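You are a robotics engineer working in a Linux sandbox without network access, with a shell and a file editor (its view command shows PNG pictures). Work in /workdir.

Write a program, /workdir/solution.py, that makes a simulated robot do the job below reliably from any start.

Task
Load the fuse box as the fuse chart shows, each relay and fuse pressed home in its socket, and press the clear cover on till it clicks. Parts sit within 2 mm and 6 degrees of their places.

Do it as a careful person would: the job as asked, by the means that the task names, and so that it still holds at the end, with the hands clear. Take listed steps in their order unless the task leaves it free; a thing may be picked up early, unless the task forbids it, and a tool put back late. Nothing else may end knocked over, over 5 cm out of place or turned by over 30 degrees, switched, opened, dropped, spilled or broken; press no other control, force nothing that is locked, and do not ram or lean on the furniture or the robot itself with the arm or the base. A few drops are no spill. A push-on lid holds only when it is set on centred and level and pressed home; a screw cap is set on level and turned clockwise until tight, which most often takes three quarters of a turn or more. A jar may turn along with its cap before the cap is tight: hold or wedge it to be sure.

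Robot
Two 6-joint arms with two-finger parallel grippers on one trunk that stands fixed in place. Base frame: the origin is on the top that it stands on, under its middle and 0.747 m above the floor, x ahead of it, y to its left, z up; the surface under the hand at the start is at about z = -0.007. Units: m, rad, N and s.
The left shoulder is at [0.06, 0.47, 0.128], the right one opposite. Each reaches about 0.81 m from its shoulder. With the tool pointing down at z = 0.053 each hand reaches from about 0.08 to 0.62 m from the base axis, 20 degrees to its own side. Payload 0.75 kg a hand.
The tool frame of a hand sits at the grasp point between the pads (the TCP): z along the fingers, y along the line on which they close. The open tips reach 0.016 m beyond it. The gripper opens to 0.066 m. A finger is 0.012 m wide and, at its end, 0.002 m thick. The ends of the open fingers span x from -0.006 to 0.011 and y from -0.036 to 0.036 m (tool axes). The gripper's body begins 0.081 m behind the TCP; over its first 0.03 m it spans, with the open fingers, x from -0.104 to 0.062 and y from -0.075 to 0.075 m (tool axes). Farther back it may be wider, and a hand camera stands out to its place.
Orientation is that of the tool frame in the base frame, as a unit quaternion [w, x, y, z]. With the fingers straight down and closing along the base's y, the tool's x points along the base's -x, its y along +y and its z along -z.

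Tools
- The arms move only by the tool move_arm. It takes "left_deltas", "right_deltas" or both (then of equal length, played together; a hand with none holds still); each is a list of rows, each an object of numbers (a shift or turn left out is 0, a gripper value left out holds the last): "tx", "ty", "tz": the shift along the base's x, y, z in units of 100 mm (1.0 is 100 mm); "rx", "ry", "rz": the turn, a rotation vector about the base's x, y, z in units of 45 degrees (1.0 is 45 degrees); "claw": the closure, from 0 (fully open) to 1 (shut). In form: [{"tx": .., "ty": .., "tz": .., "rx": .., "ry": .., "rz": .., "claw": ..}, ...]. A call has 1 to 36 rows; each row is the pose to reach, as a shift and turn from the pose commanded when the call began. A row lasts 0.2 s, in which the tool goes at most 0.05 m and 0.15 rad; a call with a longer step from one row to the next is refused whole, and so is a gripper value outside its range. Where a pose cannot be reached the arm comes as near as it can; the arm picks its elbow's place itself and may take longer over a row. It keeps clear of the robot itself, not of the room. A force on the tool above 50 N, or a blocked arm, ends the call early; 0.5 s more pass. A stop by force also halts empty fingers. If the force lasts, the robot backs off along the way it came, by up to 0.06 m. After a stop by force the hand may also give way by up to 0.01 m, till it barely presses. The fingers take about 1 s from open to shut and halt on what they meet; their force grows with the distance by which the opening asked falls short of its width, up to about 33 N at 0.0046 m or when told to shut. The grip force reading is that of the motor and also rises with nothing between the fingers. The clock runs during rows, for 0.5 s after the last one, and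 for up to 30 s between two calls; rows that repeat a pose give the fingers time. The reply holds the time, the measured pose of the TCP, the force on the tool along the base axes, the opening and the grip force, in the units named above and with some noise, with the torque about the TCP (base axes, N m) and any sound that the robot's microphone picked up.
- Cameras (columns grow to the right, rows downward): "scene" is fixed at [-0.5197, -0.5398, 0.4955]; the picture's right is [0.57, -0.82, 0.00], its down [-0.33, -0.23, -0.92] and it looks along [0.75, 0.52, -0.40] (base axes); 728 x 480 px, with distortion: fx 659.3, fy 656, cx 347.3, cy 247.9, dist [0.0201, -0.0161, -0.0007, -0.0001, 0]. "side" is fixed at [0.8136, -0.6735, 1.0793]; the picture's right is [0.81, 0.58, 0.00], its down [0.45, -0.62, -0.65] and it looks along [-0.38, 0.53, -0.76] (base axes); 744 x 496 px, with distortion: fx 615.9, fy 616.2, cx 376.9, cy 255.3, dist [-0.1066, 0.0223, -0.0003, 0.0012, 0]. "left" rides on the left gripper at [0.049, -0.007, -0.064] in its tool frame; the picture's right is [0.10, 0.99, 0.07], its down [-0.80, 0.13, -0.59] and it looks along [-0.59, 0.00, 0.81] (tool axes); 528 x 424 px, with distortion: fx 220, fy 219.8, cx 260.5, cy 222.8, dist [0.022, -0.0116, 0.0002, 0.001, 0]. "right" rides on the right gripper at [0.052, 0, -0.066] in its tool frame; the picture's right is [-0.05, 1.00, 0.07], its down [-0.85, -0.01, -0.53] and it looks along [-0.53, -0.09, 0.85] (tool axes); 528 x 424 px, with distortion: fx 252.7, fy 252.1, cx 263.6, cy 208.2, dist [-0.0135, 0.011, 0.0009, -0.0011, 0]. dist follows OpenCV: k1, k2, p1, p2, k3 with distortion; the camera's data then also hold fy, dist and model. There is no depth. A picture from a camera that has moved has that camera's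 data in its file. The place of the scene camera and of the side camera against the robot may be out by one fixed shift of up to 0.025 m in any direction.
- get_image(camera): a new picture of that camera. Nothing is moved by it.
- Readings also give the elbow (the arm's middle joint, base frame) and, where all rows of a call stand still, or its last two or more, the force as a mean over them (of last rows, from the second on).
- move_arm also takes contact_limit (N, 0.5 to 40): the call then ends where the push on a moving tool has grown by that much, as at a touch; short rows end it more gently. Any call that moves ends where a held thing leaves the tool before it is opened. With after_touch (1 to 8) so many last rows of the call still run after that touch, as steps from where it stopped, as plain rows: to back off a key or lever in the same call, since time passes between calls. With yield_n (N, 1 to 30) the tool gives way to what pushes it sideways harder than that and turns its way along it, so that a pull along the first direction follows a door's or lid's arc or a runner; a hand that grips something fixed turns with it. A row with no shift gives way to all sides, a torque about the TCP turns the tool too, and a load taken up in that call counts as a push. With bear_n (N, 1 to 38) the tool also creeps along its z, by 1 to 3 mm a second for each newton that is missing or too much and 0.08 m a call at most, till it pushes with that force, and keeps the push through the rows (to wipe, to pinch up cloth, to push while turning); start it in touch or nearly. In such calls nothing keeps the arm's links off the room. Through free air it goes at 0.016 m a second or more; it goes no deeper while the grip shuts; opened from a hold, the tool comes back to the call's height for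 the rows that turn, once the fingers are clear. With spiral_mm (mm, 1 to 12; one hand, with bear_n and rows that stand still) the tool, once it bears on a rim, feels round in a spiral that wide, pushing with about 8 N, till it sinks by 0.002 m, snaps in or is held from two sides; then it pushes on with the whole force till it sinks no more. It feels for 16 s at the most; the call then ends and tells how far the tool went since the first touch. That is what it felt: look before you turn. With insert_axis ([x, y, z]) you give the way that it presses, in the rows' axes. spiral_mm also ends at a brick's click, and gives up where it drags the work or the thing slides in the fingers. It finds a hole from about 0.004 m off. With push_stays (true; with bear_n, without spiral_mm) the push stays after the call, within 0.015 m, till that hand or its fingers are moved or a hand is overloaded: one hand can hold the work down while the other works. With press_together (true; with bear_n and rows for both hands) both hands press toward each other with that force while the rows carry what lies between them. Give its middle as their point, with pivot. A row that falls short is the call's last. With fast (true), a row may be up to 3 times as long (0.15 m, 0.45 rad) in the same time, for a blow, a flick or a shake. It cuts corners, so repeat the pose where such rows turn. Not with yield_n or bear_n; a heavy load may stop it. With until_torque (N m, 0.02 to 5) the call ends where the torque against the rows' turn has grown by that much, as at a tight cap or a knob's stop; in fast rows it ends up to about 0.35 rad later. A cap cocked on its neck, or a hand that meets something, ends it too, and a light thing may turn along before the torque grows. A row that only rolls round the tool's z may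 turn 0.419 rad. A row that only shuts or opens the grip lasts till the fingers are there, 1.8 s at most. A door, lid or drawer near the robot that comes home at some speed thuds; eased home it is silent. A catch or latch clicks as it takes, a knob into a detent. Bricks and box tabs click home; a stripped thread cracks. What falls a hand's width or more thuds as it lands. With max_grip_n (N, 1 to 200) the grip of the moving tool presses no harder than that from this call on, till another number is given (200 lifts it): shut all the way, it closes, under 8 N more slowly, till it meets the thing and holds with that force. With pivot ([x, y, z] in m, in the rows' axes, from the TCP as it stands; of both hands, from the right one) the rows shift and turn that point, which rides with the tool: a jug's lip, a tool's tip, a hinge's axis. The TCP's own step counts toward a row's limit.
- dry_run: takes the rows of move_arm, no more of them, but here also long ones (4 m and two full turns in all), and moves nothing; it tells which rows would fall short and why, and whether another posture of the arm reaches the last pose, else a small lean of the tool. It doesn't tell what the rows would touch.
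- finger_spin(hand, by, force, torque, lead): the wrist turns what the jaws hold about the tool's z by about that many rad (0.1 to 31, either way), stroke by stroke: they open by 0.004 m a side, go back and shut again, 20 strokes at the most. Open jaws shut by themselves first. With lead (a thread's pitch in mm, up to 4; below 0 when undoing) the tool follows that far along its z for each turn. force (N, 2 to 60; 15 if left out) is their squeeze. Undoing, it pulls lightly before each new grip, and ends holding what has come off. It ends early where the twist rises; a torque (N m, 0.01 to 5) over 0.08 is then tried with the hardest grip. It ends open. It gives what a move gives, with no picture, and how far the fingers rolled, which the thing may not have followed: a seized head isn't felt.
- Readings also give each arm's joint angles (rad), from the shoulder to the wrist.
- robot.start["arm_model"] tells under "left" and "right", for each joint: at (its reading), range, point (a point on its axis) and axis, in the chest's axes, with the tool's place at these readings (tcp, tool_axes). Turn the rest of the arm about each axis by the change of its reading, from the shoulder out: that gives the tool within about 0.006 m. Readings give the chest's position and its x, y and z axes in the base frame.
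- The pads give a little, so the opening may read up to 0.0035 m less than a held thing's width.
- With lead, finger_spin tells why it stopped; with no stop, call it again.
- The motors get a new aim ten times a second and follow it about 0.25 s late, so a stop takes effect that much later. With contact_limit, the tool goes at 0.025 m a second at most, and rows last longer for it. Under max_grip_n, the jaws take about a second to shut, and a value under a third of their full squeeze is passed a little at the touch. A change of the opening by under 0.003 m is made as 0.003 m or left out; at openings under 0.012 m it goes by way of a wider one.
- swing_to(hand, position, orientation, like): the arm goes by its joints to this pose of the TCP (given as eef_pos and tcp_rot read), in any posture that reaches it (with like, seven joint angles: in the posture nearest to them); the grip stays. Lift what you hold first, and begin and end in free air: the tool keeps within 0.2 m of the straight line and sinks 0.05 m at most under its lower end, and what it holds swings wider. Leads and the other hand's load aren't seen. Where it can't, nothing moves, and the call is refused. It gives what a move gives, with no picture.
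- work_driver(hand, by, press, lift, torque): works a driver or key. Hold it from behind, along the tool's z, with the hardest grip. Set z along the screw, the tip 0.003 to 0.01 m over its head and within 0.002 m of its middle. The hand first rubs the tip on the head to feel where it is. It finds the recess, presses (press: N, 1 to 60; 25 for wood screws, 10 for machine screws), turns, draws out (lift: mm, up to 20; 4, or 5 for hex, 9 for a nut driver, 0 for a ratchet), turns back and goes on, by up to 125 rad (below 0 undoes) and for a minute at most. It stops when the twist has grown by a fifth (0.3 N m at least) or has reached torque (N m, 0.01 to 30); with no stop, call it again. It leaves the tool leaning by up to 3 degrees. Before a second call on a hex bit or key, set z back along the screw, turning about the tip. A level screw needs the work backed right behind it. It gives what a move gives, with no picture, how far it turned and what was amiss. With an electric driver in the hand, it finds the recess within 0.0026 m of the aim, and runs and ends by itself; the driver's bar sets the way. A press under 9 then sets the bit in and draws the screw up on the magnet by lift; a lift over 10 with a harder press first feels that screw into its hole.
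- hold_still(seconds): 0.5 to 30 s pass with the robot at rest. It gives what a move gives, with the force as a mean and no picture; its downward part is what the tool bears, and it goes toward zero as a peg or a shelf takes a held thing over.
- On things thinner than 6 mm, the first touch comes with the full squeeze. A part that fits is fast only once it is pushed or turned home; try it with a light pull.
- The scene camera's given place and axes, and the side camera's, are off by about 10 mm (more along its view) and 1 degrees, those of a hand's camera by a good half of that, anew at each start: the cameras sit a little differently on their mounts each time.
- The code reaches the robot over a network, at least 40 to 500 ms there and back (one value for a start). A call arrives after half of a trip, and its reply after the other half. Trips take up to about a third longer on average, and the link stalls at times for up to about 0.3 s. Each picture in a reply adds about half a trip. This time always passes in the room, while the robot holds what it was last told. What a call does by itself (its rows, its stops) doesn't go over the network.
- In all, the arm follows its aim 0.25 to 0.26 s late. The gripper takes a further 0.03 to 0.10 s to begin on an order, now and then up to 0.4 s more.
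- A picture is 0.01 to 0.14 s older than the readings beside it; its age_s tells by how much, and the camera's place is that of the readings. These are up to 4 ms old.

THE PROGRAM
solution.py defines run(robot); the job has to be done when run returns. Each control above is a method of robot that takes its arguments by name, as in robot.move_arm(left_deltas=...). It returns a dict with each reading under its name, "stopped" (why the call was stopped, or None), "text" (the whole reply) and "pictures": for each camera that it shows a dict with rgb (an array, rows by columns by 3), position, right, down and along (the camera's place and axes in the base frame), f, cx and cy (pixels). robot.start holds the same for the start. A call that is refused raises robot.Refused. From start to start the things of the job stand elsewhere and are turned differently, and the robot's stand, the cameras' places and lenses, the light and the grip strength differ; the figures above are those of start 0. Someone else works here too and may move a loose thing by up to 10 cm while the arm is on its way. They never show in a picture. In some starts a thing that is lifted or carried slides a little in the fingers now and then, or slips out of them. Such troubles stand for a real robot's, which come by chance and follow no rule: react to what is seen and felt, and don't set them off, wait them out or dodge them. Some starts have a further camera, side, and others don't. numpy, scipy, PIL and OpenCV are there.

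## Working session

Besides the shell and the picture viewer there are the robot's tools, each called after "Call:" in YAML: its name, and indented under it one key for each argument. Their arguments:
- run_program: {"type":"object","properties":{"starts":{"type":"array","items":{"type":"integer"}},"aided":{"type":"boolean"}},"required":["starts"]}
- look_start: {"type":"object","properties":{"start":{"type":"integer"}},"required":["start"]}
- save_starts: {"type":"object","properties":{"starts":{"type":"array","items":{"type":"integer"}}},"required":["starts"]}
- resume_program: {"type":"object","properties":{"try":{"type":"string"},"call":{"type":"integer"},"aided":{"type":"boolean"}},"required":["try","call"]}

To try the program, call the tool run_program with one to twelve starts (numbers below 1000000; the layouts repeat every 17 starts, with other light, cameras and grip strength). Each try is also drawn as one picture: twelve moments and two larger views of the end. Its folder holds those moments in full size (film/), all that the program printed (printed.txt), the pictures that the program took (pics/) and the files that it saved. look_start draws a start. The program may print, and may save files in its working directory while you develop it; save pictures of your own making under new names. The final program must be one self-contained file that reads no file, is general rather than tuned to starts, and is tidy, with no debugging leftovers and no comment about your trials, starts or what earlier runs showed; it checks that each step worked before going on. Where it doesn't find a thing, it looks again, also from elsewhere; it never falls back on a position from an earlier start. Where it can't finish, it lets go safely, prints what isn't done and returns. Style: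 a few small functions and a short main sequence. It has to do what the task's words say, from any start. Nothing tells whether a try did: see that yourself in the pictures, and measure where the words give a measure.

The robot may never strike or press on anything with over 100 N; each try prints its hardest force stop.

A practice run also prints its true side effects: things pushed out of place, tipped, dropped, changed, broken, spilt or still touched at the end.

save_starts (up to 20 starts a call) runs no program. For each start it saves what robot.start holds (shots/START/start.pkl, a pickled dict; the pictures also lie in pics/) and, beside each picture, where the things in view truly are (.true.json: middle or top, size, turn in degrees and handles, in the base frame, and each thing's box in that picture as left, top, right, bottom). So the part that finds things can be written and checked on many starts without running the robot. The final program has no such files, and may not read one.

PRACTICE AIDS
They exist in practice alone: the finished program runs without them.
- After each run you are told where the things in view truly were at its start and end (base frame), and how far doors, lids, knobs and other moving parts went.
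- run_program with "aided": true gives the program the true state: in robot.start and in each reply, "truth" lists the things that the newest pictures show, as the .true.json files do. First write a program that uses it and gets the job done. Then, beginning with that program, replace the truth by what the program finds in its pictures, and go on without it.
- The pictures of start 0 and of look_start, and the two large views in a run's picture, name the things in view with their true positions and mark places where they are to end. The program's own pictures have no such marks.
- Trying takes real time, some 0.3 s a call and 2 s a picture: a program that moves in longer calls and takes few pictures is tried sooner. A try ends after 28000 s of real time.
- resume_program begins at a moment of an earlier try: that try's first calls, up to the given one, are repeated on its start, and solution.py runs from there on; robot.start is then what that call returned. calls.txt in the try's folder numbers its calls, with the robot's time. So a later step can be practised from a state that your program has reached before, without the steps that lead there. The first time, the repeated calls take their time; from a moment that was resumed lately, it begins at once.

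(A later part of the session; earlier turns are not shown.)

```bash
cd /workdir && cat src/d_room.py src/e_parts.py
```

```text
# ---------------------------------------------------------------- keeping clear

CELL, CORNER, CELLS = 2 * MM, np.array([-0.2, -0.7]), (550, 700)
GRID = CORNER + np.moveaxis(np.indices(CELLS), 0, 2) * CELL
HAND_POINTS = np.vstack([lattice(*block, 17) for block in (
    ((-25, -75, -100), (25, 75, -75)), ((42, -16, -92), (62, 16, -72)),
    ((-106, -22, -130), (-25, 22, -100)), ((-33, -33, -235), (33, 33, -100)))]) * MM
FOREARM_POINTS = lattice((-300, -35, -35), (0, 35, 35), 35) * MM


def cell_of(points):
    index = np.clip(np.rint((points[..., :2] - CORNER) / CELL).astype(int), 0, np.subtract(CELLS, 1))
    return index[..., 0], index[..., 1]


@lru_cache
def finger_points(width):
    """Points of the room that the fingers take, which flares more than their pads."""
    ups = np.r_[0:40:3, 44:80:6] * MM
    return np.array([finger_point(*p, flare=0.44) for p in product((-1, 1), [width], ups, np.linspace(0, 1, 5), (0, 0.5, 1))])


def front_points(arm, width=None):
    """Points of the fingers, as they are or at another opening, and of what they hold."""
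    load = [] if arm.load is None else [*arm.load.corners, arm.load.edges[0], arm.load.patches[0]]
    return np.vstack([finger_points(arm.width() if width is None else width), *(carry(arm.held, points) for points in load)])


def arm_points(arm, q, front):
    frames = links(arm.side, q + arm.offsets)
    return arm.shift + np.vstack([carry(frames[3], FOREARM_POINTS), carry(frames[6], HAND_POINTS), carry(frames[6], front)])


def raised(T, height):
    return pose(Z * height) @ T


def parked(arm):
    return pose((0.27, 0.47 * arm.side, 0.2)) @ DOWN


def slant(bearing, lean):
    """The unit vector that leans from straight up toward a bearing."""
    return np.array([np.cos(bearing) * np.sin(lean), np.sin(bearing) * np.sin(lean), np.cos(lean)])


SLANTS = [Z] + [slant(*np.radians(a)) for a in product(range(0, 360, 20), (10, 20, 30, 40, 50))]


def unseen_heights():
    """What has to be reckoned with before the table has been looked over."""
    radius = norm(GRID, axis=2)
    return 0.09 + np.clip((radius - 0.57) * 1.8, 0, 0.22) + 0.4 * (radius < 0.04)


class Space:
    """Where an arm may go, given a map of heights."""

    def __init__(self, heights):
        self.maps = {aside: cv2.dilate(np.float32(heights), cv2.getStructuringElement(cv2.MORPH_ELLIPSE, (aside + 1,) * 2))
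                     for aside in (0, 2, 4, 10)}

    def beside(self, arm):
        """The same for the other arm, while this one stays where it is."""
        points, heights = arm_points(arm, arm.read(), front_points(arm)), np.full(CELLS, -1.0)
        np.maximum.at(heights, cell_of(points), points[:, 2])
        return Space(np.maximum(ndimage.maximum_filter(heights, 19), self.maps[0]))

    def gap(self, points, aside=10):
        """The least height of these points over all that is within so many millimetres of them sideways."""
        return (points[..., 2] - self.maps[aside][cell_of(points)]).min()

    def clearance(self, arm, q, front=HAND_POINTS[:1]):
        return self.gap(arm_points(arm, q, front))

    def admits(self, arm, T, front=HAND_POINTS[:1], gap=0.006):
        return arm.reaches(T) and self.clearance(arm, arm.solve(T), front) > gap

    def above(self, arm, T, front):
        """The nearest pose over this one that is free to travel from, or else the highest that the arm reaches."""
        poses = [raised(T, z) for z in (0.035, 0.05, 0.07, 0.09, 0.11)]
        poses = [P for P in poses if arm.reaches(P) and abs(arm.solve(P) - arm.solve(T)).max() < 0.8] or [T]
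        return next((P for P in poses if self.admits(arm, P, front, 0.018)), poses[-1])

    def opens_upward(self, arm, T, front):
        return self.admits(arm, self.above(arm, T, front), front, 0.018)

    def route(self, arm, T, front):
        """Joint angles that lead to a pose by the lowest free way, or None."""
        low = self.clearance(arm, arm.read(), front) < 0.01
        start, goal = arm.solve(self.above(arm, arm.place(), front)) if low else arm.read(), arm.solve(T)
        folded = [np.r_[q[0], arm.solve(parked(arm))[1:5], q[5]] for q in (start, (start + goal) / 2, goal)]
        need = np.clip(self.clearance(arm, goal, front), 0.007, 0.02)
        for via, lift in product(([], folded[1:2], folded[::2]), (0, 0.08, 0.17, 0.3, 0.45)):
            up = -lift * np.eye(6)[1]
            stops = [start + up, *via, goal + up, goal] if lift else [*via, goal]
            path = [start] + [q for a, b in zip([start, *stops], stops) for q in between(arm.side, a, b, 0.4)]
            gaps = np.minimum([self.clearance(arm, q, front) for q in path], need)
            if np.all(gaps > np.maximum.accumulate(gaps) - 0.003):
                return [start] * int(low) + stops

    def travel(self, arm, T, width=None):
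        stops = self.route(arm, T, front_points(arm, width))
        if stops is None:
            raise Trouble(f"no free way for the {arm.name} arm")
        goals = [q + arm.sag(q) + DRAG * np.tanh((q - last) / 0.003) for last, q in zip([arm.read(), *stops], stops)]
        arm.play(goals + goals[-1:], width=width)

    def allows(self, arm, *poses, width=None):
        """Whether there is a way through these poses on which the arm also keeps clear of its own base."""
        stops = self.route(arm, poses[0], front_points(arm, width))
        if stops is None or norm((carry(poses[-1], HAND_POINTS) - shoulder(arm.side))[:, :2], axis=1).min() > 0.18:
            return stops is not None
        nearer = pose(0.008 * unit(shoulder(arm.side) * (1, 1, -1) - poses[-1][:3, 3])) @ poses[-1]
        stops += [arm.solve(T) for T in (*poses[1:], nearer)]
        path = [q for a, b in zip([arm.told, *stops], stops) for q in between(arm.side, a, b, 3)]
        text = arm.robot.dry_run(**arm.rows(path[:36]))["text"]
        if "fall short" in text: log('dry')  # DEV
        return "fall short" not in text

    def look(self, arm, target, distance, wish=Z, roll=0, ways=SLANTS):
        """A picture of a target, as nearly from the wished way and with the wished wrist roll as can be."""
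        options = sorted(product(ways, (0, -0.6, 0.6, -1.2, 1.2, -2, 2), (1, 1.25, 1.5)),
                         key=lambda o: norm(o[0] - wish) + 0.3 * abs(o[1]) + o[2])
        for way, more, farther in options:
            T = (pose(target + way * distance * farther, unit(np.cross(Z, way)) * np.arccos(way[2]))
                 @ spin(Z, heading(target - shoulder(arm.side)) + roll + more) @ DOWN @ spin(Y, 0.19) @ pose(-arm.mount[:3, 3]))
            if self.admits(arm, T, finger_points(OPEN), 0.022) and self.allows(arm, T, width=OPEN):
                self.travel(arm, T, OPEN)
                return arm.look()
        raise Trouble("no free place to look from")


# ---------------------------------------------------------------- colours

LABELS = ["hidden", "other", "table", "tint", "black", "grey", "white", "warm", "green", "blue"]
TONES = {"red": 15, "orange": 34, "tan": 44, "yellow": 62}  # hue in degrees plus 20 times the saturation


def hue_of(rgb):
    """Hue in degrees, saturation and brightness."""
    r, g, b = np.moveaxis(rgb, -1, 0)
    x, y, value = r - (g + b) / 2, 0.866 * (g - b), np.maximum(np.maximum(r, g), b)
    return np.degrees(np.arctan2(y, x)), np.hypot(x, y) / (value + 15), value


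def paint(view, bodies):
    """The pixels that convex bodies cover."""
    image = np.zeros(view.rgb.shape[:2], np.uint8)
    for points in bodies:
        cv2.fillConvexPoly(image, cv2.convexHull(np.int32(view.pixels(points).round())), 1)
    return image


def unhidden(view, margin=3):
    """The pixels that the fingers leave free."""
    tool, bodies = view.arm.place(view.q), []
    for (T, width), side in product([(tool, view.width), *view.others], (-1, 1)):
        blade = [finger_point(side, width + MM, *p) for p in product((0, 0.03, 0.07), (0, 1), (0, 1))]
        root = blade[4:] + [(0.033, side * 0.15, -0.04), (-0.03, side * 0.15, -0.06)] * (T is tool)
        bodies += [carry(T, np.array(blade)), carry(T, np.array(root))]
    return cv2.dilate(paint(view, bodies), np.ones((2 * margin + 1,) * 2)) == 0


def colours_at(views, points):
    """The colours that the pictures show at these points."""
    return np.vstack([sample(v.rgb, v.pixels(points[None]))[sample(np.uint8(unhidden(v)), v.pixels(points[None])) > 0]
                      * v.arm.gain for v in views])


def balance_colours(arm, views, box, scale):
    """Sets the camera's gain by the sockets' grey, and notes the table's colour."""
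    tops = np.array([middle + X * x for _, _, middle in SOCKETS[:5] for x in (-6, 0, 6)]) * MM * scale
    arm.gain = np.float32(arm.gain * (145, 148, 155) / np.median(colours_at(views, carry(box, tops)), 0))
    around = colours_at(views, lattice((0.1, -0.4, box[2, 3]), (0.45, 0.4, box[2, 3]), 0.01))
    arm.table = np.median(around[(around[:, 1] > 1.15 * around[:, 0]) & (around[:, 1] > 95)], 0)


def labels_of(view):
    """Names the colour of each pixel."""
    if view.labels is None:
        hue, strength, value = hue_of(view.rgb * view.arm.gain)
        table_hue, table_strength, table_value = hue_of(view.arm.table)
        greenish = abs(hue % 360 - table_hue % 360) < 30
        tests = {"hidden": ~unhidden(view),
                 "black": (value < 42) | (value < 112) & (strength * (value + 15) < 16),
                 "warm": (strength > 0.22) & (-25 < hue) & (hue < 75),
                 "blue": (strength > 0.27) & (-160 < hue) & (hue < -115),
                 "green": (abs(hue - 138) < 22) & (strength * value > table_strength * table_value
                                                   + np.where(value > 1.22 * table_value, 8, 22)),
                 "tint": greenish & (value < 0.7 * table_value),
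                 "table": greenish & (strength > 0.62 * table_strength),
                 "white": (strength > 0.03) & (abs(hue - 40) < 60),
                 "grey": strength < 0.16}
        view.labels = np.select(list(tests.values()), list(map(LABELS.index, tests)), LABELS.index("other")).astype(np.uint8)
    return view.labels


def label_for(colour):
    return "warm" if colour in TONES else colour


def labels_at(view, points):
    return sample(labels_of(view), view.pixels(points), cv2.INTER_NEAREST)


# ---------------------------------------------------------------- things in pictures

def worth(rest=-1, **scores):
    """What each colour counts where a block should show."""
    return np.array([({"hidden": 0} | scores).get(name, rest) for name in LABELS], np.float32)


class Shape:
    """A thing as upright blocks, each given by x, y, foot, width, depth and height in mm, and by its colours."""

    def __init__(self, blocks, scale):
        numbers = np.array([block[:6] for block in blocks]) * MM * scale
        self.halves, self.worths = numbers[:, 3:] / 2, np.array([block[6] for block in blocks])
        self.middles = numbers[:, :3] + self.halves * Z
        self.corners = self.middles[:, None] + self.halves[:, None] * list(product((-1, 1), repeat=3))
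        self.T, self.seated, self.home, self.opaque = None, False, False, self.worths.min(1) < 0
        self.alike = np.all(self.worths[:, None] == self.worths, 2)
        self.patches, self.edges = ([np.array(c) for c in zip(*rows)] for rows in (self.list_patches(), self.list_edges()))

    def list_patches(self):
        """Small pieces of the outer surface: middle, normal times area, and block."""
        for (block, half), axis, s in product(enumerate(self.halves), np.eye(3), (-1, 1)):
            counts = np.where(axis, 1, np.ceil(half * 5.5 / self.halves.max())).astype(int)
            area = 4 * half.prod() / (half @ axis) / counts.prod()
            for index in np.ndindex(*counts * (half[axis == 0].min() > MM / 2)):
                middle = self.middles[block] + half * ((2 * np.array(index) + 1) / counts - 1 + s * axis)
                if not np.all(abs(middle + s * axis * 1e-5 - self.middles) < self.halves, 1).any():
                    yield middle, s * axis * area, block

    def list_edges(self):
        """Points on the edges, with the way along, the way outward and the block."""
        for (block, half), k, a, b in product(enumerate(self.halves), range(3), (-1, 1), (-1, 1)):
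            along, u, v = np.roll(np.eye(3), -k, 0)
            count = int(half[k] * 16 / min(self.halves.max(), 0.04))
            for t in (np.arange(count) - (count - 1) / 2) * 1.5 / max(count, 1):
                yield self.middles[block] + half * (a * u + b * v + t * along), along, a * u + b * v, block

    def likeness(self, views, turns, places):
        """How well the pictures' colours suit each of many poses, about 1 for the right one."""
        points, normals, blocks = self.patches
        points, normals = points @ turns.transpose(0, 2, 1) + places[:, None], normals @ turns.transpose(0, 2, 1)
        total = 0
        for view in views:
            area = np.maximum(normals @ unit(view.T[:3, 3] - places[0]), 0)
            total = total + (area * self.worths[blocks, labels_at(view, points)]).sum(1)
        return total / len(views) / (0.33 * norm(self.patches[1], axis=1).sum())

    def crossings(self, view, T, points):
        """Which blocks lie on the lines of sight to points in the thing's frame, and which of them in front."""
        to_eye = unit(carry(inv(T), view.T[:3, 3]) - points)[:, None] + 1e-9
        ends = (self.middles + self.halves * [[[[-1]]], [[[1]]]] - points[:, None]) / to_eye
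        enter, leave = ends.min(0).max(2), ends.max(0).min(2)
        return enter < leave, (enter < leave) & (leave > 0)

    def outline(self, view, T):
        """The edge points that stand against another colour in this picture, the ways along and outward."""
        points, along, outward, blocks = self.edges
        crossed, in_front = self.crossings(view, T, points + outward * 0.1 * MM)
        keep = ~np.any(in_front | crossed & self.alike[blocks], 1) & (labels_at(view, carry(T, points)[None])[0] > 0)
        return carry(T, points[keep]), along[keep] @ T[:3, :3].T, outward[keep] @ T[:3, :3].T


class Part(Shape):
    """A relay or fuse: x across its width, z toward its head, the origin where the blades begin."""

    def __init__(self, kind, colour, socket, scale):
        (w, t, h), own, length = BODY[kind], label_for(colour), BLADE[kind][2]
        if kind in ("power", "micro"):
            dark, metal = worth(black=1, tint=0.3, warm=0), worth(warm=2, **{own: 0})
            can = dark if own == "black" else worth(grey=1, other=0, white=-0.5, black=-0.3, warm=-0.3)
            blocks = [(0, 0, 0, w, t, 2.5, dark), (0, 0, 2.5, w - 0.6, t - 1.1, h - 2.5, can)]
        else:
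            shaded = {"tint": 0, "other": 0} if own == "green" else {}
            plastic, metal = worth(grey=-0.5, white=-0.5, **shaded, **{own: 1}), worth(grey=1, white=0.3, other=0, **{own: 0})
            blocks = [(0, 0, 0, w - 0.9, t - 1.2, h - 2, plastic), (0, 0, h - 2, w, t, 2, plastic)]
        super().__init__(blocks + [(x, y, -length, *BLADE[kind], metal) for x, y in BLADE_PLACES[kind]], scale)
        self.name = f"{colour} {kind} {'relay' if kind in ('power', 'micro') else 'fuse'}"
        self.kind, self.colour, self.looks, self.socket = kind, colour, (kind, own), pose(socket * MM * scale)
        self.size, self.blade = np.array(BODY[kind]) * MM * scale, length * MM * scale
        self.centre, self.tone, self.compared = Z * self.size[2] / 2, TONES.get(colour, 0), colour not in TONES

    def tone_in(self, views, T):
        hue, strength, _ = hue_of(colours_at(views, carry(T, self.centre + lattice(-self.size / 4, self.size / 4, 0.002))))
        warm = (strength > 0.22) & (abs(hue - 25) < 50) & (self.colour in TONES)
        return np.median(hue[warm]) + 20 * np.percentile(strength[warm], 80) if warm.any() else 0

    def spill(self, views, T):
        """The share of the body's surroundings that has its colour."""
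        found = []
        for view in views:
            points, _, outward = self.outline(view, T)
            points = points + 0.1 * self.size[0] * outward
            beside = points[~self.crossings(view, T, carry(inv(T), points))[0].any(1)]
            found.extend(labels_at(view, np.vstack([beside, -Z])[None])[0] == LABELS.index(self.looks[1]))
        return np.mean(found)


LYING = spin(X, np.pi / 2)


def search_pose(shape, views, centre, table):
    """Climbs from many poses around a centre toward the ones that suit the colours best."""
    random = np.random.default_rng(0)
    rests = [(LYING, 12), (spin(X, 0.9), 8), (spin(Y, np.pi / 2), 6), (np.eye(4), 4), (DOWN, 4)]
    turns = np.array([(spin(Z, a) @ rest)[:3, :3] for rest, n in rests for a in np.arange(n) * (2 if n > 4 else 1) * np.pi / n])
    centres, n = np.tile(centre, (len(turns), 1)), 10
    corners = lattice(-shape.size / 2, shape.size / 2, 1)
    for step in np.geomspace(1, 0.12, 14):
        noise = random.normal(size=(len(turns) * n, 6)) * step * (np.arange(len(turns) * n) % n > 0)[:, None]
        turns = Rotation.from_rotvec(noise[:, 3:] * (0.1, 0.1, 0.2)).as_matrix() @ np.repeat(turns, n, 0)
        centres = np.repeat(centres, n, 0) + noise[:, :3] * shape.size[0] * 0.1
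        centres[:, 2] = np.maximum(centres[:, 2], table - MM - (turns[:, 2] @ corners.T).min(1))
        score = shape.likeness(views, turns, centres - turns @ shape.centre) - 0.06 * np.arccos(abs(turns[:, 2, 1]) * 0.9999)
        best = score.reshape(-1, n).argmax(1) + np.arange(0, len(turns), n)
        best = best[np.argsort(-score[best])][:max(4, int(len(best) * 0.8))]
        turns, centres = turns[best], centres[best]
    return [pose(c - R @ shape.centre, turn_of(R)) for R, c in zip(turns, centres)]


def edge_misses(found, T):
    """How many pixels a thing's points lie beside the edges found for them."""
    return np.concatenate([[]] + [((view.pixels(carry(T, points)) - uv) * normal).sum(1) for view, points, uv, normal in found])


def refine_pose(shape, views, T, spread=(0.003, 0.003, 0.003, 0.1, 0.1, 0.1), reaches=(4, 3, 2, 1.5)):
    """Lays the outline onto the pictures' edges; the spread is that of the six nudges, or a matrix of mixed ones.

    Gives the pose and the share of the outline that is found.
    """
    x, moves = np.zeros(6), spread if np.ndim(spread) == 2 else np.diag(spread)
    for reach in reaches:
        now, found, count = nudged(T, moves @ x), [], 0
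        for view in views:
            points, along, outward = shape.outline(view, now)
            if len(points):
                uv, normal, contrast = edges_near(view, np.float32(view.rgb), points, along, outward, reach)
                found.append((view, *(a[contrast > 8] for a in (carry(inv(now), points), uv, normal))))
                count += len(points)
        soft = reach / 4
        x = least_squares(lambda x: np.r_[np.arcsinh(edge_misses(found, nudged(T, moves @ x)) / soft) * soft, x], x, max_nfev=8).x
    T = nudged(T, moves @ x)
    return T, np.sum(abs(edge_misses(found, T)) < 0.7) / max(count, 20)


def likeness(shape, views, T):
    return shape.likeness(views, T[None, :3, :3], T[None, :3, 3])[0]


def best_fit(part, views, guesses, spread):
    """The best of some guesses of a pose after refining, and how sure it is."""
    fits = [refine_pose(part, views, T, spread) for T in guesses]
    return max(((T, (share + likeness(part, views, T)) / 2) for T, share in fits), key=lambda fit: fit[1])


def shift_between(first, second, thing, T, way):
    """How far a held thing, at a pose in one picture, has moved along a way in another, and how well the two match."""
    def strength(view):
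        return np.sqrt(1 + norm(cv2.Sobel(cv2.GaussianBlur(np.sqrt(np.float32(view.rgb)), (0, 0), 0.8), -1, 0, 1), axis=2))
    mask = cv2.dilate(paint(first, carry(T, thing.corners[thing.opaque])), np.ones((5, 3))) & unhidden(first, 0)
    shifts, uv, centre = np.arange(-32, 33) * MM / 4, np.argwhere(mask)[None, :30000, ::-1], carry(T, thing.centre)
    if uv.size < 60:
        return 0, 0
    moves = first.pixels(centre + way * shifts[:, None]) - first.pixels(centre)
    before, after = sample(strength(first), uv), sample(strength(second), uv + moves[:, None])
    match = unit(after - after.mean(1, keepdims=True)) @ unit(before - before.mean())[0]
    best = np.argmax(match + 0.1 * (abs(shifts) < 0.6 * MM))
    return shifts[best], match[best]


def fit_part(part, views, centre, ground, *guesses):
    """The pose of a part that rests on a map of heights near a centre, and how sure it is, up to about 1."""
    fits = []
    for T in (*guesses, *search_pose(part, views, centre, ground.min())):
        T, share = refine_pose(part, views, T)
        if abs(T[2, 1]) > np.cos(0.19):
            flat = nudged(T @ pose(part.centre), np.r_[0, 0, 0, np.cross(T[:3, 1], Z) / T[2, 1]]) @ pose(-part.centre)
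            flat, flat_share = refine_pose(part, views, flat, (0.003, 0.003, 0.003, 1e-4, 1e-4, 0.1), (2, 1.5))
            T, share = (flat, flat_share) if flat_share > 0.8 * share else (T, share)
        points = carry(T, part.edges[0])
        afloat = np.clip((points[:, 2] - ground[cell_of(points)]).min() - 0.003, 0, 0.01)
        fits.append((T, (share + likeness(part, views, T)) / 2 - 30 * afloat - part.spill(views, T) * ("fuse" in part.name)))
    return max(fits, key=lambda fit: fit[1])
```

```bash
cd /workdir && cat src/f_bench.py src/g_plan.py
```

```text
# ---------------------------------------------------------------- what stands where

BOX, LEDGE, COVER, HANDLE = (212, 138, 30), 22, (212, 138, 54), (59, 10, 20)
RACKS = [((214, 164), [("power", 60 * i, 56) for i in (-1, 0, 1)] + [("micro", 30 * i, 6) for i in (-1, 1)]
          + [("large", 42 * i, -41) for i in range(-2, 3)]),
         ((216, 71), [("small", 34 * (i - 2.5), 3) for i in range(6)])]


Fit = namedtuple("Fit", "sure T centre like tone")
FIELD = (GRID[..., 0] > -0.05) & (abs(GRID[..., 1]) < 0.6)


def votes(views, z):
    """For each colour, a map of the share of the pictures that show it at this height."""
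    tally, cells = np.zeros((len(LABELS), *CELLS), np.float32), np.indices(CELLS)
    for view in views:
        warp = view.K @ inv(view.T)[:3] @ [[0, CELL, CORNER[0]], [CELL, 0, CORNER[1]], [0, 0, z], [0, 0, 1]]
        labels = cv2.warpPerspective(labels_of(view), warp, CELLS[::-1], flags=cv2.WARP_INVERSE_MAP)
        slope = ((GRID - view.T[:2, 3])**2).sum(2) / (view.T[2, 3] - z)**2
        ahead = warp[2, 0] * cells[1] + warp[2, 1] * cells[0] + warp[2, 2] > 0
        tally[labels, *cells] += ahead / (1 + slope)**3
    return dict(zip(LABELS[1:], tally[1:] / (tally[1:].sum(0) + 0.05)))


def best_views(views, point, count=6):
    """The nearest and steepest pictures that show a point."""
    showing = [v for v in views if labels_at(v, point + lattice((-.015, -.015, 0), (.015, .015, 0), 1)[None]).all()]
    showing.sort(key=lambda v: norm((v.T[:3, 3] - point) * (2, 2, 1)))
    return showing[:2] + [v for v in showing[2:count] if unit(v.T[:3, 3] - point)[2] > 0.6]


def find_slab(evidence, size, z):
    """The level pose at which a rectangle covers most of a map."""
    best = (-np.inf, None)
    for angle in np.radians(np.arange(0, 180, 3)):
        patch = np.zeros((81, 81), np.float32)
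        corners = carry(spin(Z, angle), lattice(-size / 2, size / 2, 1))[:, 1::-1] / CELL / 2 + 40
        cv2.fillConvexPoly(patch, cv2.convexHull(np.int32(corners * 16)), 1, shift=4)
        _, cover, _, at = cv2.minMaxLoc(cv2.filter2D(np.float32(evidence[::2, ::2]), -1, patch / patch.sum()))
        if cover > best[0]:
            best = cover, pose((*GRID[2 * at[1], 2 * at[0]], z), Z * angle)
    return best[1]


def raise_heights(heights, thing):
    """Enters a thing into a map of heights."""
    for corners in carry(thing.T, thing.corners):
        patch = np.zeros(CELLS, np.uint8)
        cv2.fillConvexPoly(patch, cv2.convexHull(np.int32((corners[:, :2] - CORNER)[:, ::-1] / CELL * 16)), 1, shift=4)
        np.maximum(heights, corners[:, 2].max(), out=heights, where=patch > 0)


def robot_heights():
    """The arms' bases and the camera's pole."""
    off = abs(abs(GRID - (0.06, 0)) - (0, 0.47))
    base, pole = norm(off, axis=2), norm(np.maximum(GRID, (0, -1)), axis=2)
    return np.select([pole < 0.035, pole < 0.058, base < 0.075, (off.max(2) < 0.1) & (off.sum(2) < 0.145), off.max(2) < 0.11],
                     [0.5, 0.07, 0.2, 0.022, 0.002], -1)


class Cover(Shape):
    """The clear cover with its handle; its rim goes round the box's deck as a blade goes into a slot."""

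    def __init__(self, scale):
        super().__init__([(0, 0, 0, *COVER, worth(0, tint=1)), (0, 0, COVER[2], *HANDLE, worth(black=1))], scale)
        self.name, self.socket, self.blade = "cover", pose(Z * LEDGE * MM * scale), (BOX[2] - LEDGE) * MM * scale
        self.centre, self.rest = self.middles[1], None


class Bench:
    """The table and all that is on it."""

    def __init__(self, arms, box, scale):
        self.arms, self.scale, self.table, self.random = arms, scale, box[2, 3], np.random.default_rng(0)
        self.doubted, self.stale, self.rounds, self.setbacks = [], False, 0, 0
        self.parts = [Part(*socket, scale) for socket in SOCKETS]
        self.box = Shape([(0, 0, 0, *BOX, worth()), (0, 0, 0, 248, 26, 5, worth())]
                         + [(x, y, 0, *SOCKET_TOP[kind], z, worth()) for kind, _, (x, y, z) in SOCKETS], scale)
        self.box.T, self.cover, self.fixed, self.ground, self.bare = box, Cover(scale), None, None, None

    def heights(self, things, ground=None):
        heights = np.full(CELLS, self.table, np.float32) if ground is None else ground.copy()
        for thing in things:
            if thing.T is not None:
                raise_heights(heights, thing)
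        return heights

    def space(self, without=None):
        return Space(self.heights([t for t in (self.box, self.cover, *self.parts) if t is not without], self.fixed))

    def other(self, arm):
        return self.arms[arm is self.arms[0]]

    def nearest(self, T):
        return min(self.arms, key=lambda arm: norm(T[:3, 3] - shoulder(arm.side)))

    def whim(self):
        """Noise for the costs of choices, so that one that has failed is not made over and over."""
        return self.random.normal() * min(self.setbacks, 4)

    def take_stock(self, views):
        """Finds the box, signs, racks, cover and loose parts in the pictures."""
        floor, top = votes(views, self.table), votes(views, self.table + 0.03)
        self.bare = floor["table"] + floor["tint"] > 0.4
        near = norm(GRID - self.box.T[:2, 3], axis=2) < 0.26
        slab = find_slab((top["black"] - top["table"] - top["tint"] - top["white"]) * near, self.box.halves[0] * 2, self.table)
        self.box.T = max(slab, slab @ spin(Z, np.pi), key=lambda T: T[:, 0] @ self.box.T[:, 0])
        self.track_box(best_views(views, slab[:3, 3], 4), 0.021)
        boxed = self.heights([self.box]) > self.table + MM
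        tinted = sum(level["tint"] - 3 * level["table"] for level in (floor, votes(views, self.table + 0.055)))
        self.cover.T = self.settle(self.cover, views, find_slab(tinted * ~boxed, self.cover.halves[0] * 2, self.table))[0]
        signs, racks, white = self.sign_heights(floor), [], votes(views, self.table + 0.01)
        field = FIELD & (robot_heights() < 0.04) & (signs < self.table + 0.002)
        white = np.where(field & ~boxed, white["white"] + white["grey"] - 2 * white["table"], -1)
        for size, sockets in RACKS:
            racks.append(self.find_rack(views, white, size, sockets))
            white[self.heights(racks) > self.table + MM] = -1
        self.fixed = self.heights(racks, np.maximum(robot_heights(), signs))
        self.ground = np.where(field, self.heights([self.box], self.fixed), self.table)
        self.find_parts(views, field)
        self.stale = False

    def track_box(self, views, reach=0.009):
        """Finds the box, which slides easily, within a reach of where it was."""
        points, along, outward = box_edges()
        points, T, free = points * self.scale, self.box.T, []
        greys = [view.rgb.mean(2, dtype=np.float32) for view in views]
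        for view in views:
            screens = [(part, T @ part.socket) for part in self.parts if part.seated]
            screens += [(view.arm.load, view.arm.place(view.q) @ view.arm.held)] if isinstance(view.arm.load, Part) else []
            free.append(np.all([labels_at(view, carry(T, points)[None])[0] > 0]
                               + [~thing.crossings(view, S, carry(inv(S) @ T, points))[1].any(1) for thing, S in screens], 0))
        shifts, turns = lattice((-reach, -reach, 0), (reach, reach, 0), 0.0015), np.arange(-8 * reach, 8 * reach, 0.017)

        def contrast(turn):
            sides = [carry(T @ spin(Z, turn), points + outward * out) + shifts[:, None] for out in (-MM, MM)]
            return sum(np.tanh(np.subtract(*(sample(grey, view.pixels(side[:, seen][:, ::2])) for side in sides)) / 30).sum(1)
                       for view, grey, seen in zip(views, greys, free) if seen.any()) + np.zeros(len(shifts))
        turn, shift = divmod(np.argmax([contrast(turn) for turn in turns]), len(shifts))
        T, x = pose(shifts[shift]) @ T @ spin(Z, turns[turn]), np.zeros(6)
        spread = (0.003, 0.003, 0.0005, 0.002, 0.002, 0.03)
        for pixels in (4, 2, 1.5):
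            now, found = nudged(T, x), []
            for view, grey, seen in zip(views, greys, free):
                uv, normal, fall = edges_near(view, grey, carry(now, points), along @ now[:3, :3].T, outward @ now[:3, :3].T, pixels)
                found.append((view, *(a[seen & (fall > 5)] for a in (points, uv, normal))))
            x = least_squares(lambda x: np.r_[edge_misses(found, nudged(T, x)), x / spread / 2], x, x_scale=spread,
                              loss="cauchy", f_scale=pixels / 4, max_nfev=12).x
        share = np.sum(abs(edge_misses(found, nudged(T, x))) < 0.7) / max(np.sum(free), 60)
        log('  box', (nudged(T, x) - self.box.T)[:3, 3] * 1e3, np.degrees(turns[turn] + x[5]), share, np.sum(free))  # DEV
        if share < 0.4:
            self.stale = True
            raise Trouble("the box is not where it was")
        self.box.T = nudged(T, x * (1, 1, 0, 0, 0, 1))
        for thing in (*self.parts, self.cover):
            thing.T = self.box.T @ thing.socket if thing.seated else thing.T
        return nudged(T, x)

    def settle(self, shape, views, T):
        """Refines the pose of a big thing that stands level."""
        near = best_views(views, T[:3, 3], 8)
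        fits = [refine_pose(shape, near, T @ pose(shift), (0.02, 0.02, 3e-4, 1e-3, 1e-3, 0.1), (6, 4, 3, 2, 1.5))
                for shift in lattice((-0.006, -0.006, 0), (0.006, 0.006, 0), 0.0061)]
        log('settle', max(f[1] for f in fits), (max(fits, key=lambda fit: fit[1])[0] - T)[:3, 3] * 1e3)  # DEV
        return max(fits, key=lambda fit: fit[1])

    def sign_heights(self, floor):
        """The signs lean back from where the table is last seen."""
        seen = ndimage.binary_opening(floor["table"] + floor["tint"] > 0.3, np.ones((3, 3)))
        pieces, _ = ndimage.label(ndimage.grey_opening(~seen & (GRID[..., 0] > 0.36), (25, 25)))
        sign = np.isin(pieces, pieces[-1]) & (pieces > 0)
        rise = np.minimum(np.cumsum(np.maximum.accumulate(sign), 0) * CELL * 1.9, 0.32)
        return self.table + ndimage.maximum_filter1d(rise, 9, 1)

    def find_rack(self, views, white, size, sockets):
        rack = Shape([(0, 0, 0, *size, 10, worth())]
                     + [(x, y, 10, *SOCKET_TOP[kind], BLADE[kind][2] + 1.5, worth()) for kind, x, y in sockets], self.scale)
        T = self.settle(rack, views, find_slab(white, rack.halves[0] * 2, self.table))[0]
        slots = np.array([(x + a, y + b, BLADE[kind][2] + 11.5) for kind, x, y in sockets for a, b in BLADE_PLACES[kind]])
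        near = best_views(views, T[:3, 3])
        rack.T = min(T, T @ spin(Z, np.pi), key=lambda T: colours_at(near, carry(T, slots * MM * self.scale)).mean())
        return rack

    def spots(self, levels, label, field):
        """Where a part of this colour may be."""
        maps = np.array([ndimage.uniform_filter(level[label], 7 if label in ("black", "grey") else 4)
                         for level in levels.values()])
        evidence = maps.max(0) * field
        if label in ("black", "grey"):
            evidence *= ndimage.maximum_filter(np.max([level["warm"] for level in levels.values()], 0) * field, 25) > 0.35
        evidence = ndimage.gaussian_filter(evidence, 2)
        for _ in range(26 if label == "warm" else 14):
            i, j = np.unravel_index(evidence.argmax(), CELLS)
            if evidence[i, j] > 0.12:
                around = maps[:, i - 8:i + 9, j - 8:j + 9]
                yield np.r_[GRID[i, j], list(levels)[(around**3).sum((1, 2)).argmax()]]
            evidence[norm(GRID - GRID[i, j], axis=2) < 0.02] = 0

    def find_parts(self, views, field):
        """Shares out among the loose parts the fits that no surer one overlaps."""
        loose, fits, kept = [part for part in self.parts if not part.seated], [], []
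        levels = {z: votes(views, z) for z in self.table + np.array([4, 13, 22, 33, 46][:4 + self.rounds]) * MM}
        # Nothing lies on the box until something has been carried over it.
        taken = self.heights([p for p in self.parts if p.seated] if self.rounds else [self.box]) > self.table + 0.02
        for like in {part.looks: part for part in loose}.values():
            for spot in self.spots(levels, like.looks[1], field & ~ndimage.binary_dilation(taken, iterations=2)):
                if near := best_views(views, spot):
                    T, sure = fit_part(like, near, spot, self.ground)
                    if not taken[cell_of(carry(T, like.centre))]:
                        fits.append(Fit(sure, T, carry(T, like.centre), like, like.tone_in(near, T)))
        for fit in sorted(fits, key=lambda fit: -fit.sure):
            if all(norm(fit.centre - k.centre) > 0.35 * (fit.like.size[0] + k.like.size[0]) for k in kept):
                kept.append(fit)
        merit = np.full((len(loose), len(kept) + len(loose)), 0.15)
        for (i, part), (j, fit) in product(enumerate(loose), enumerate(kept)):
            doubts = sum(name == part.name and norm(place - fit.centre) < 0.02 for name, place in self.doubted)
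            merit[i, j] = (part.looks == fit.like.looks) * (fit.sure - 0.2 * doubts - ((fit.tone - part.tone) / 35)**2)
        for part, j in zip(loose, linear_sum_assignment(-merit)[1]):
            part.T = kept[j].T if j < len(kept) else None
            if part.T is not None: part.sure, part.off = kept[j].sure, kept[j].tone - part.tone  # DEV
        log('  spare', [(k.like.looks, round(k.sure, 2)) for k in kept if k.sure > .3 and not any(p.T is k.T for p in loose)])  # DEV


# ---------------------------------------------------------------- choosing grips

TIP = finger_point(1, 0, 0, 0.5, 0)
STEEPEST = np.radians(56)
DETOUR = 6  # the cost of setting a part down and taking it anew
HAND_TREE = KDTree(HAND_POINTS)


@dataclass(eq=False)
class Grip:
    """The tool's pose in a thing's frame, and the thing's axis that it closes along."""
    T: np.ndarray
    width: float
    cost: float
    axis: int


@lru_cache
def grips_on(part):
    """All the ways to pinch a part; shallow, off-centre and lengthwise ones cost more."""
    grips = []
    for axis, angle, flip in product(range(3), np.radians(np.arange(0, 360, 5)), (1, -1)):
        closing, u, v = np.roll(np.eye(3), -axis, 0)
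        inward = np.cos(angle) * u + np.sin(angle) * v
        R = np.column_stack([np.cross(flip * closing, inward), flip * closing, inward])
        room = part.size * (0.45, 0.43, 0.25) - abs(R[:, 0]) * 5 * MM
        deepest = np.sign(inward) * np.minimum(abs(inward) * 7 * MM, np.where(abs(inward) > 0.4, room, 1))
        depth = 1 / max(abs(inward) / part.size)
        for back, aside in product((0, 0.22, 0.42), (0, -0.3, 0.3)):
            T = np.eye(4)
            T[:3, :3] = R
            T[:3, 3] = (part.centre + deepest - back * depth * inward + aside * R[:, 0] / max(abs(R[:, 0]) / part.size)
                        - R @ TIP - closing * Z * part.blade / 2)
            cost = 6 * back + 5 * abs(aside) + (0, 1.5, 5)[axis] - 0.4 * R[2, 0]
            grips.append(Grip(T, part.size[axis] + closing[2] * part.blade, cost, axis))
    return grips


def seat_for(bench, space, arm, part, held, spare=1):
    """The way round in which a part held like this can be stuck into its socket with some room to spare, or None."""
    fingers = finger_points(part.size[abs(held[1, :3]).argmax()] + 0.003)
    for turn in (np.eye(4), spin(Z, np.pi)):
        T = bench.box.T @ part.socket @ turn @ pose(Z * 0.003 * (1 - spare)) @ inv(held)
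        if (abs(held[1, 2]) < 0.3 and -T[2, 2] > np.cos(STEEPEST + 0.05 * (1 - spare)) and space.admits(arm, T, gap=0.003)
                and space.gap(carry(T, fingers), 0) > 0 and space.opens_upward(arm, raised(T, part.blade), fingers)):
            return turn
    return None


def finger_gap(points, width):
    """How far points in a tool's frame keep from its fingers."""
    x, out, up = points[:, 0], abs(points[:, 1]) - width / 2, TIP[2] - points[:, 2]
    return np.max([-up, x - 8.5 * MM - 0.27 * up, -x - 1.5 * MM - 0.44 * up, -out, out - MM - 0.3 * up], 0).min()


@lru_cache
def head_grips(part):
    leans = np.cos(np.radians([0, 15, 30]))
    return [grip for grip in grips_on(part) if grip.cost < 3.5 and abs(leans + grip.T[2, 2]).min() < 1e-6]


class Ways:
    """What it takes to get a part from a grip into its socket."""

    def __init__(self, bench, part):
        self.bench, self.part, self.space = bench, part, bench.space(part)
        self.straight = lru_cache(None)(self.straight)

    def straight(self, arm, grip):
        """The cost of going straight there; a stretched arm costs, and so does a lean, most where the part can pivot."""
        turn = seat_for(self.bench, self.space, arm, self.part, inv(grip.T))
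        if turn is None:
            return np.inf
        elbow = arm.solve(self.bench.box.T @ self.part.socket @ turn @ grip.T)[2]
        pivots = 0 if grip.axis else 14 if "fuse" in self.part.name else 4
        return (6 + pivots) * (1 + grip.T[2, 2]) + 4 * max(1.0 - elbow, 0)

    def as_held(self, arm):
        return self.straight(arm, Grip(inv(arm.held), arm.width(), 0, abs(arm.held[1, :3]).argmax()))

    def by_other_hand(self, arm, held, width):
        """The grips with which the other hand can take over a part held like this, with their costs, the best first."""
        options = []
        for grip in head_grips(self.part):
            if abs(grip.T[:3, 1] @ held[1, :3]) < 0.6 and grip.T[:3, 2] @ held[2, :3] < 0.2:
                cost = 0.7 + grip.cost / 3 + self.straight(self.bench.other(arm), grip)
                fingers = np.vstack([finger_points(grip.width + spare) for spare in (0, 0.012)])
                if cost < np.inf and (room := finger_gap(carry(held @ grip.T, fingers), width)) > 1.2 * MM:
                    options.append((cost + max(1.8 - room / MM / 2, 0), grip))
        return ((cost, grip) for cost, grip in sorted(options, key=lambda option: option[0])
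                if HAND_TREE.query(carry(held @ grip.T, HAND_POINTS), distance_upper_bound=0.022)[0].min() > 1)

    def cost(self, arm, grip):
        second = next(self.by_other_hand(arm, inv(grip.T), grip.width - MM), [np.inf])[0]
        return min(second, self.straight(arm, grip) + max(grip.cost, 0) / 2)


def snugness(space, T, width):
    """What the fingers' nearness to other things costs, and the best opening to come down with."""
    options = []
    for spare, cost in ((0.011, 0), (0.007, 0.8), (0.004, 2.5)):
        points = carry(T, finger_points(width + spare))
        hits = np.clip([-space.gap(points, aside) / MM - 1.5 for aside in (0, 2, 4)], 0, None)
        options.append((cost + np.minimum(hits, 2) @ (2, 1, 0.5) + hits[0], width + spare))
    return min(options)


def choose_grip(bench, part):
    """The arm, grip and opening to take a part with; worst are those from which it has to be set down again."""
    ways, options, best = Ways(bench, part), [], np.inf
    space = ways.space
    for grip in sorted(grips_on(part), key=lambda grip: grip.cost):
        T = part.T @ grip.T
        for arm in bench.arms:
            if -T[2, 2] > np.cos(STEEPEST) and space.admits(arm, T):
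                cost, opening = snugness(space, T, grip.width)
                cost += grip.cost + 1 + T[2, 2] + 3 * abs(T[2, 1]) + 2 * max(1 - arm.solve(T)[2], 0) + 0.2 * bench.whim()
                cost += min(ways.cost(arm, grip), DETOUR) if cost < best else DETOUR
                options.append((cost, arm, grip, opening))
                best = min(best, cost)
    for cost, arm, grip, opening in sorted(options, key=lambda option: option[0]):
        T, fingers = part.T @ grip.T, finger_points(opening)
        if space.opens_upward(arm, raised(T, 0.01), fingers) and space.allows(arm, space.above(arm, T, fingers), T, width=opening):
            log('  grip', arm.name, 'axis', grip.axis, 'cost', cost, grip.cost, 'lean', np.degrees(np.arccos(-0.99999 * (part.T @ grip.T)[2, 2])), 'B' if grip.T[2, 0] > 0 else 'A', opening * 1e3 - grip.width * 1e3)  # DEV
            return arm, grip, opening
    raise Trouble(f"the {part.name} cannot be gripped where it lies")


def choose_cover_grip(bench):
    """The arm and grip that carry the cover most upright, and the way round in which it goes on."""
    cover, space = bench.cover, bench.space(bench.cover)
    halves = (np.eye(4), spin(Z, np.pi))
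    for lean in np.radians(sorted(range(-40, 41, 5), key=abs)):
        options = []
        for arm, flip, turn in product(bench.arms, halves, halves):
            grip = pose(cover.centre - Z * (0.007 - 0.005 * abs(lean))) @ flip @ spin(Y, lean) @ DOWN @ pose(-TIP)
            ends = [cover.T @ grip, bench.box.T @ cover.socket @ turn @ grip]
            if all(space.admits(arm, T) and arm.reaches(raised(T, 0.09), 0.15) for T in ends):
                options.append((abs(arm.solve(ends[0]) - arm.solve(ends[1])).max(), arm, grip, turn))
        for _, arm, grip, turn in sorted(options, key=lambda option: option[0]):
            if space.allows(arm, raised(cover.T @ grip, 0.05), cover.T @ grip):
                log('  cover grip', arm.name, np.degrees(lean))  # DEV
                return arm, Grip(grip, 0.012 * bench.scale, 0, 1), turn
    raise Trouble("no arm reaches both the cover and the box")


def choose_meeting(bench, giver, grip):
    """The pose in which to hold a part out for the other hand to take it with a grip, or None."""
    space, taker = bench.space(), bench.other(giver)
    places = lattice((0.17, -0.15, 0.12), (0.42, 0.15, 0.22), 0.05) + Y * taker.side * 0.05
    costs = places[:, 2] + 2 * space.maps[10][cell_of(places)] + norm((places - (0.27, 0, 0))[:, :2], axis=1) / 2
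    for lean, place, yaw in product((0.25, 0.6), places[np.argsort(costs)], (0, 0.4, -0.4)):
        P = pose(place, Z * (heading(place - shoulder(taker.side)) + yaw)) @ spin(Y, -lean) @ spin(Z, -heading(-giver.held[2]))
        tools = [(arm, P @ T @ pose(-Z * back)) for arm, T in ((giver, inv(giver.held)), (taker, grip.T)) for back in (0, 0.07)]
        if all(arm.reaches(T, 0.15) and space.admits(arm, T, finger_points(OPEN), 0.025) for arm, T in tools):
            return P
    return None


def laid_flat(bench, arm, T):
    """The tool pose that sets the held part on the table as nearly in a pose as the hand can."""
    tool = T @ inv(arm.held)
    excess = max(np.arccos(np.clip(-tool[2, 2], -1, 1)) - np.radians(52 if abs(tool[2, 1]) < 0.3 else 40), 0)
    tool = nudged(tool, np.r_[0, 0, 0, unit(np.cross(tool[:3, 2], -Z)) * excess])
    return raised(tool, bench.table + MM - carry(tool, front_points(arm, arm.width() + 0.014))[:, 2].min()), excess


def roomy(space, arm, T, width):
    """Whether the hand is at ease with its fingers open at a pose on the table."""
    return (0.25 < norm(T[:3, 3] - shoulder(arm.side)) < 0.62 and arm.reaches(raised(T, 0.05), 0.2) and space.admits(arm, T, gap=0.011)
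            and space.gap(carry(T, finger_points(width + 0.014)), 10) > -MM)


def choose_rest(bench, arm):
    """Where to set the held part down so that it is easily brought from there to its socket."""
    part, ways = arm.load, Ways(bench, arm.load)
    space, options = ways.space, []
    takers = sorted(((ways.cost(other, grip), other, grip) for grip in grips_on(part) for other in bench.arms
                     if grip.cost < 0.5 and grip.T[1, 2] < -0.69), key=lambda taker: taker[0])
    free = ndimage.distance_transform_edt(bench.bare & FIELD & (space.maps[0] < bench.table + MM))[::15, ::15] * CELL
    spots = np.insert(GRID[::15, ::15][free > 0.03], 2, bench.table + part.size[1] / 2, 1)
    costs = 2 * norm(spots - arm.place()[:3, 3], axis=1) + 5 * norm(spots - bench.box.T[:3, 3], axis=1)
    costs += [0.1 * bench.whim() - 80 * min(room, 0.05) for room in free[free > 0.03]]
    for cost, spot in sorted(zip(costs, spots), key=lambda option: option[0]):
        for yaw in np.radians(np.arange(0, 360, 20)) if len(options) < 200 else ():
            T = pose(spot, Z * yaw) @ LYING
            tool, excess = min((laid_flat(bench, arm, T @ spin(Z, flip)) for flip in (0, np.pi)), key=lambda laid: laid[1])
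            if excess < 1.2 and roomy(space, arm, tool, arm.width()):
                onward = next((more for more, other, grip in takers if more > 8 or roomy(space, other, T @ grip.T, grip.width)), 8)
                options.append((cost + min(onward, 8) + 0.2 * abs(arm.solve(tool) - arm.read()).max(), tool))
    for _, tool in sorted(options, key=lambda option: option[0]):
        front = front_points(arm)
        if space.opens_upward(arm, tool, front) and space.allows(arm, space.above(arm, tool, front), tool):
            return tool
    raise Trouble(f"no place to set the {part.name} down")
```

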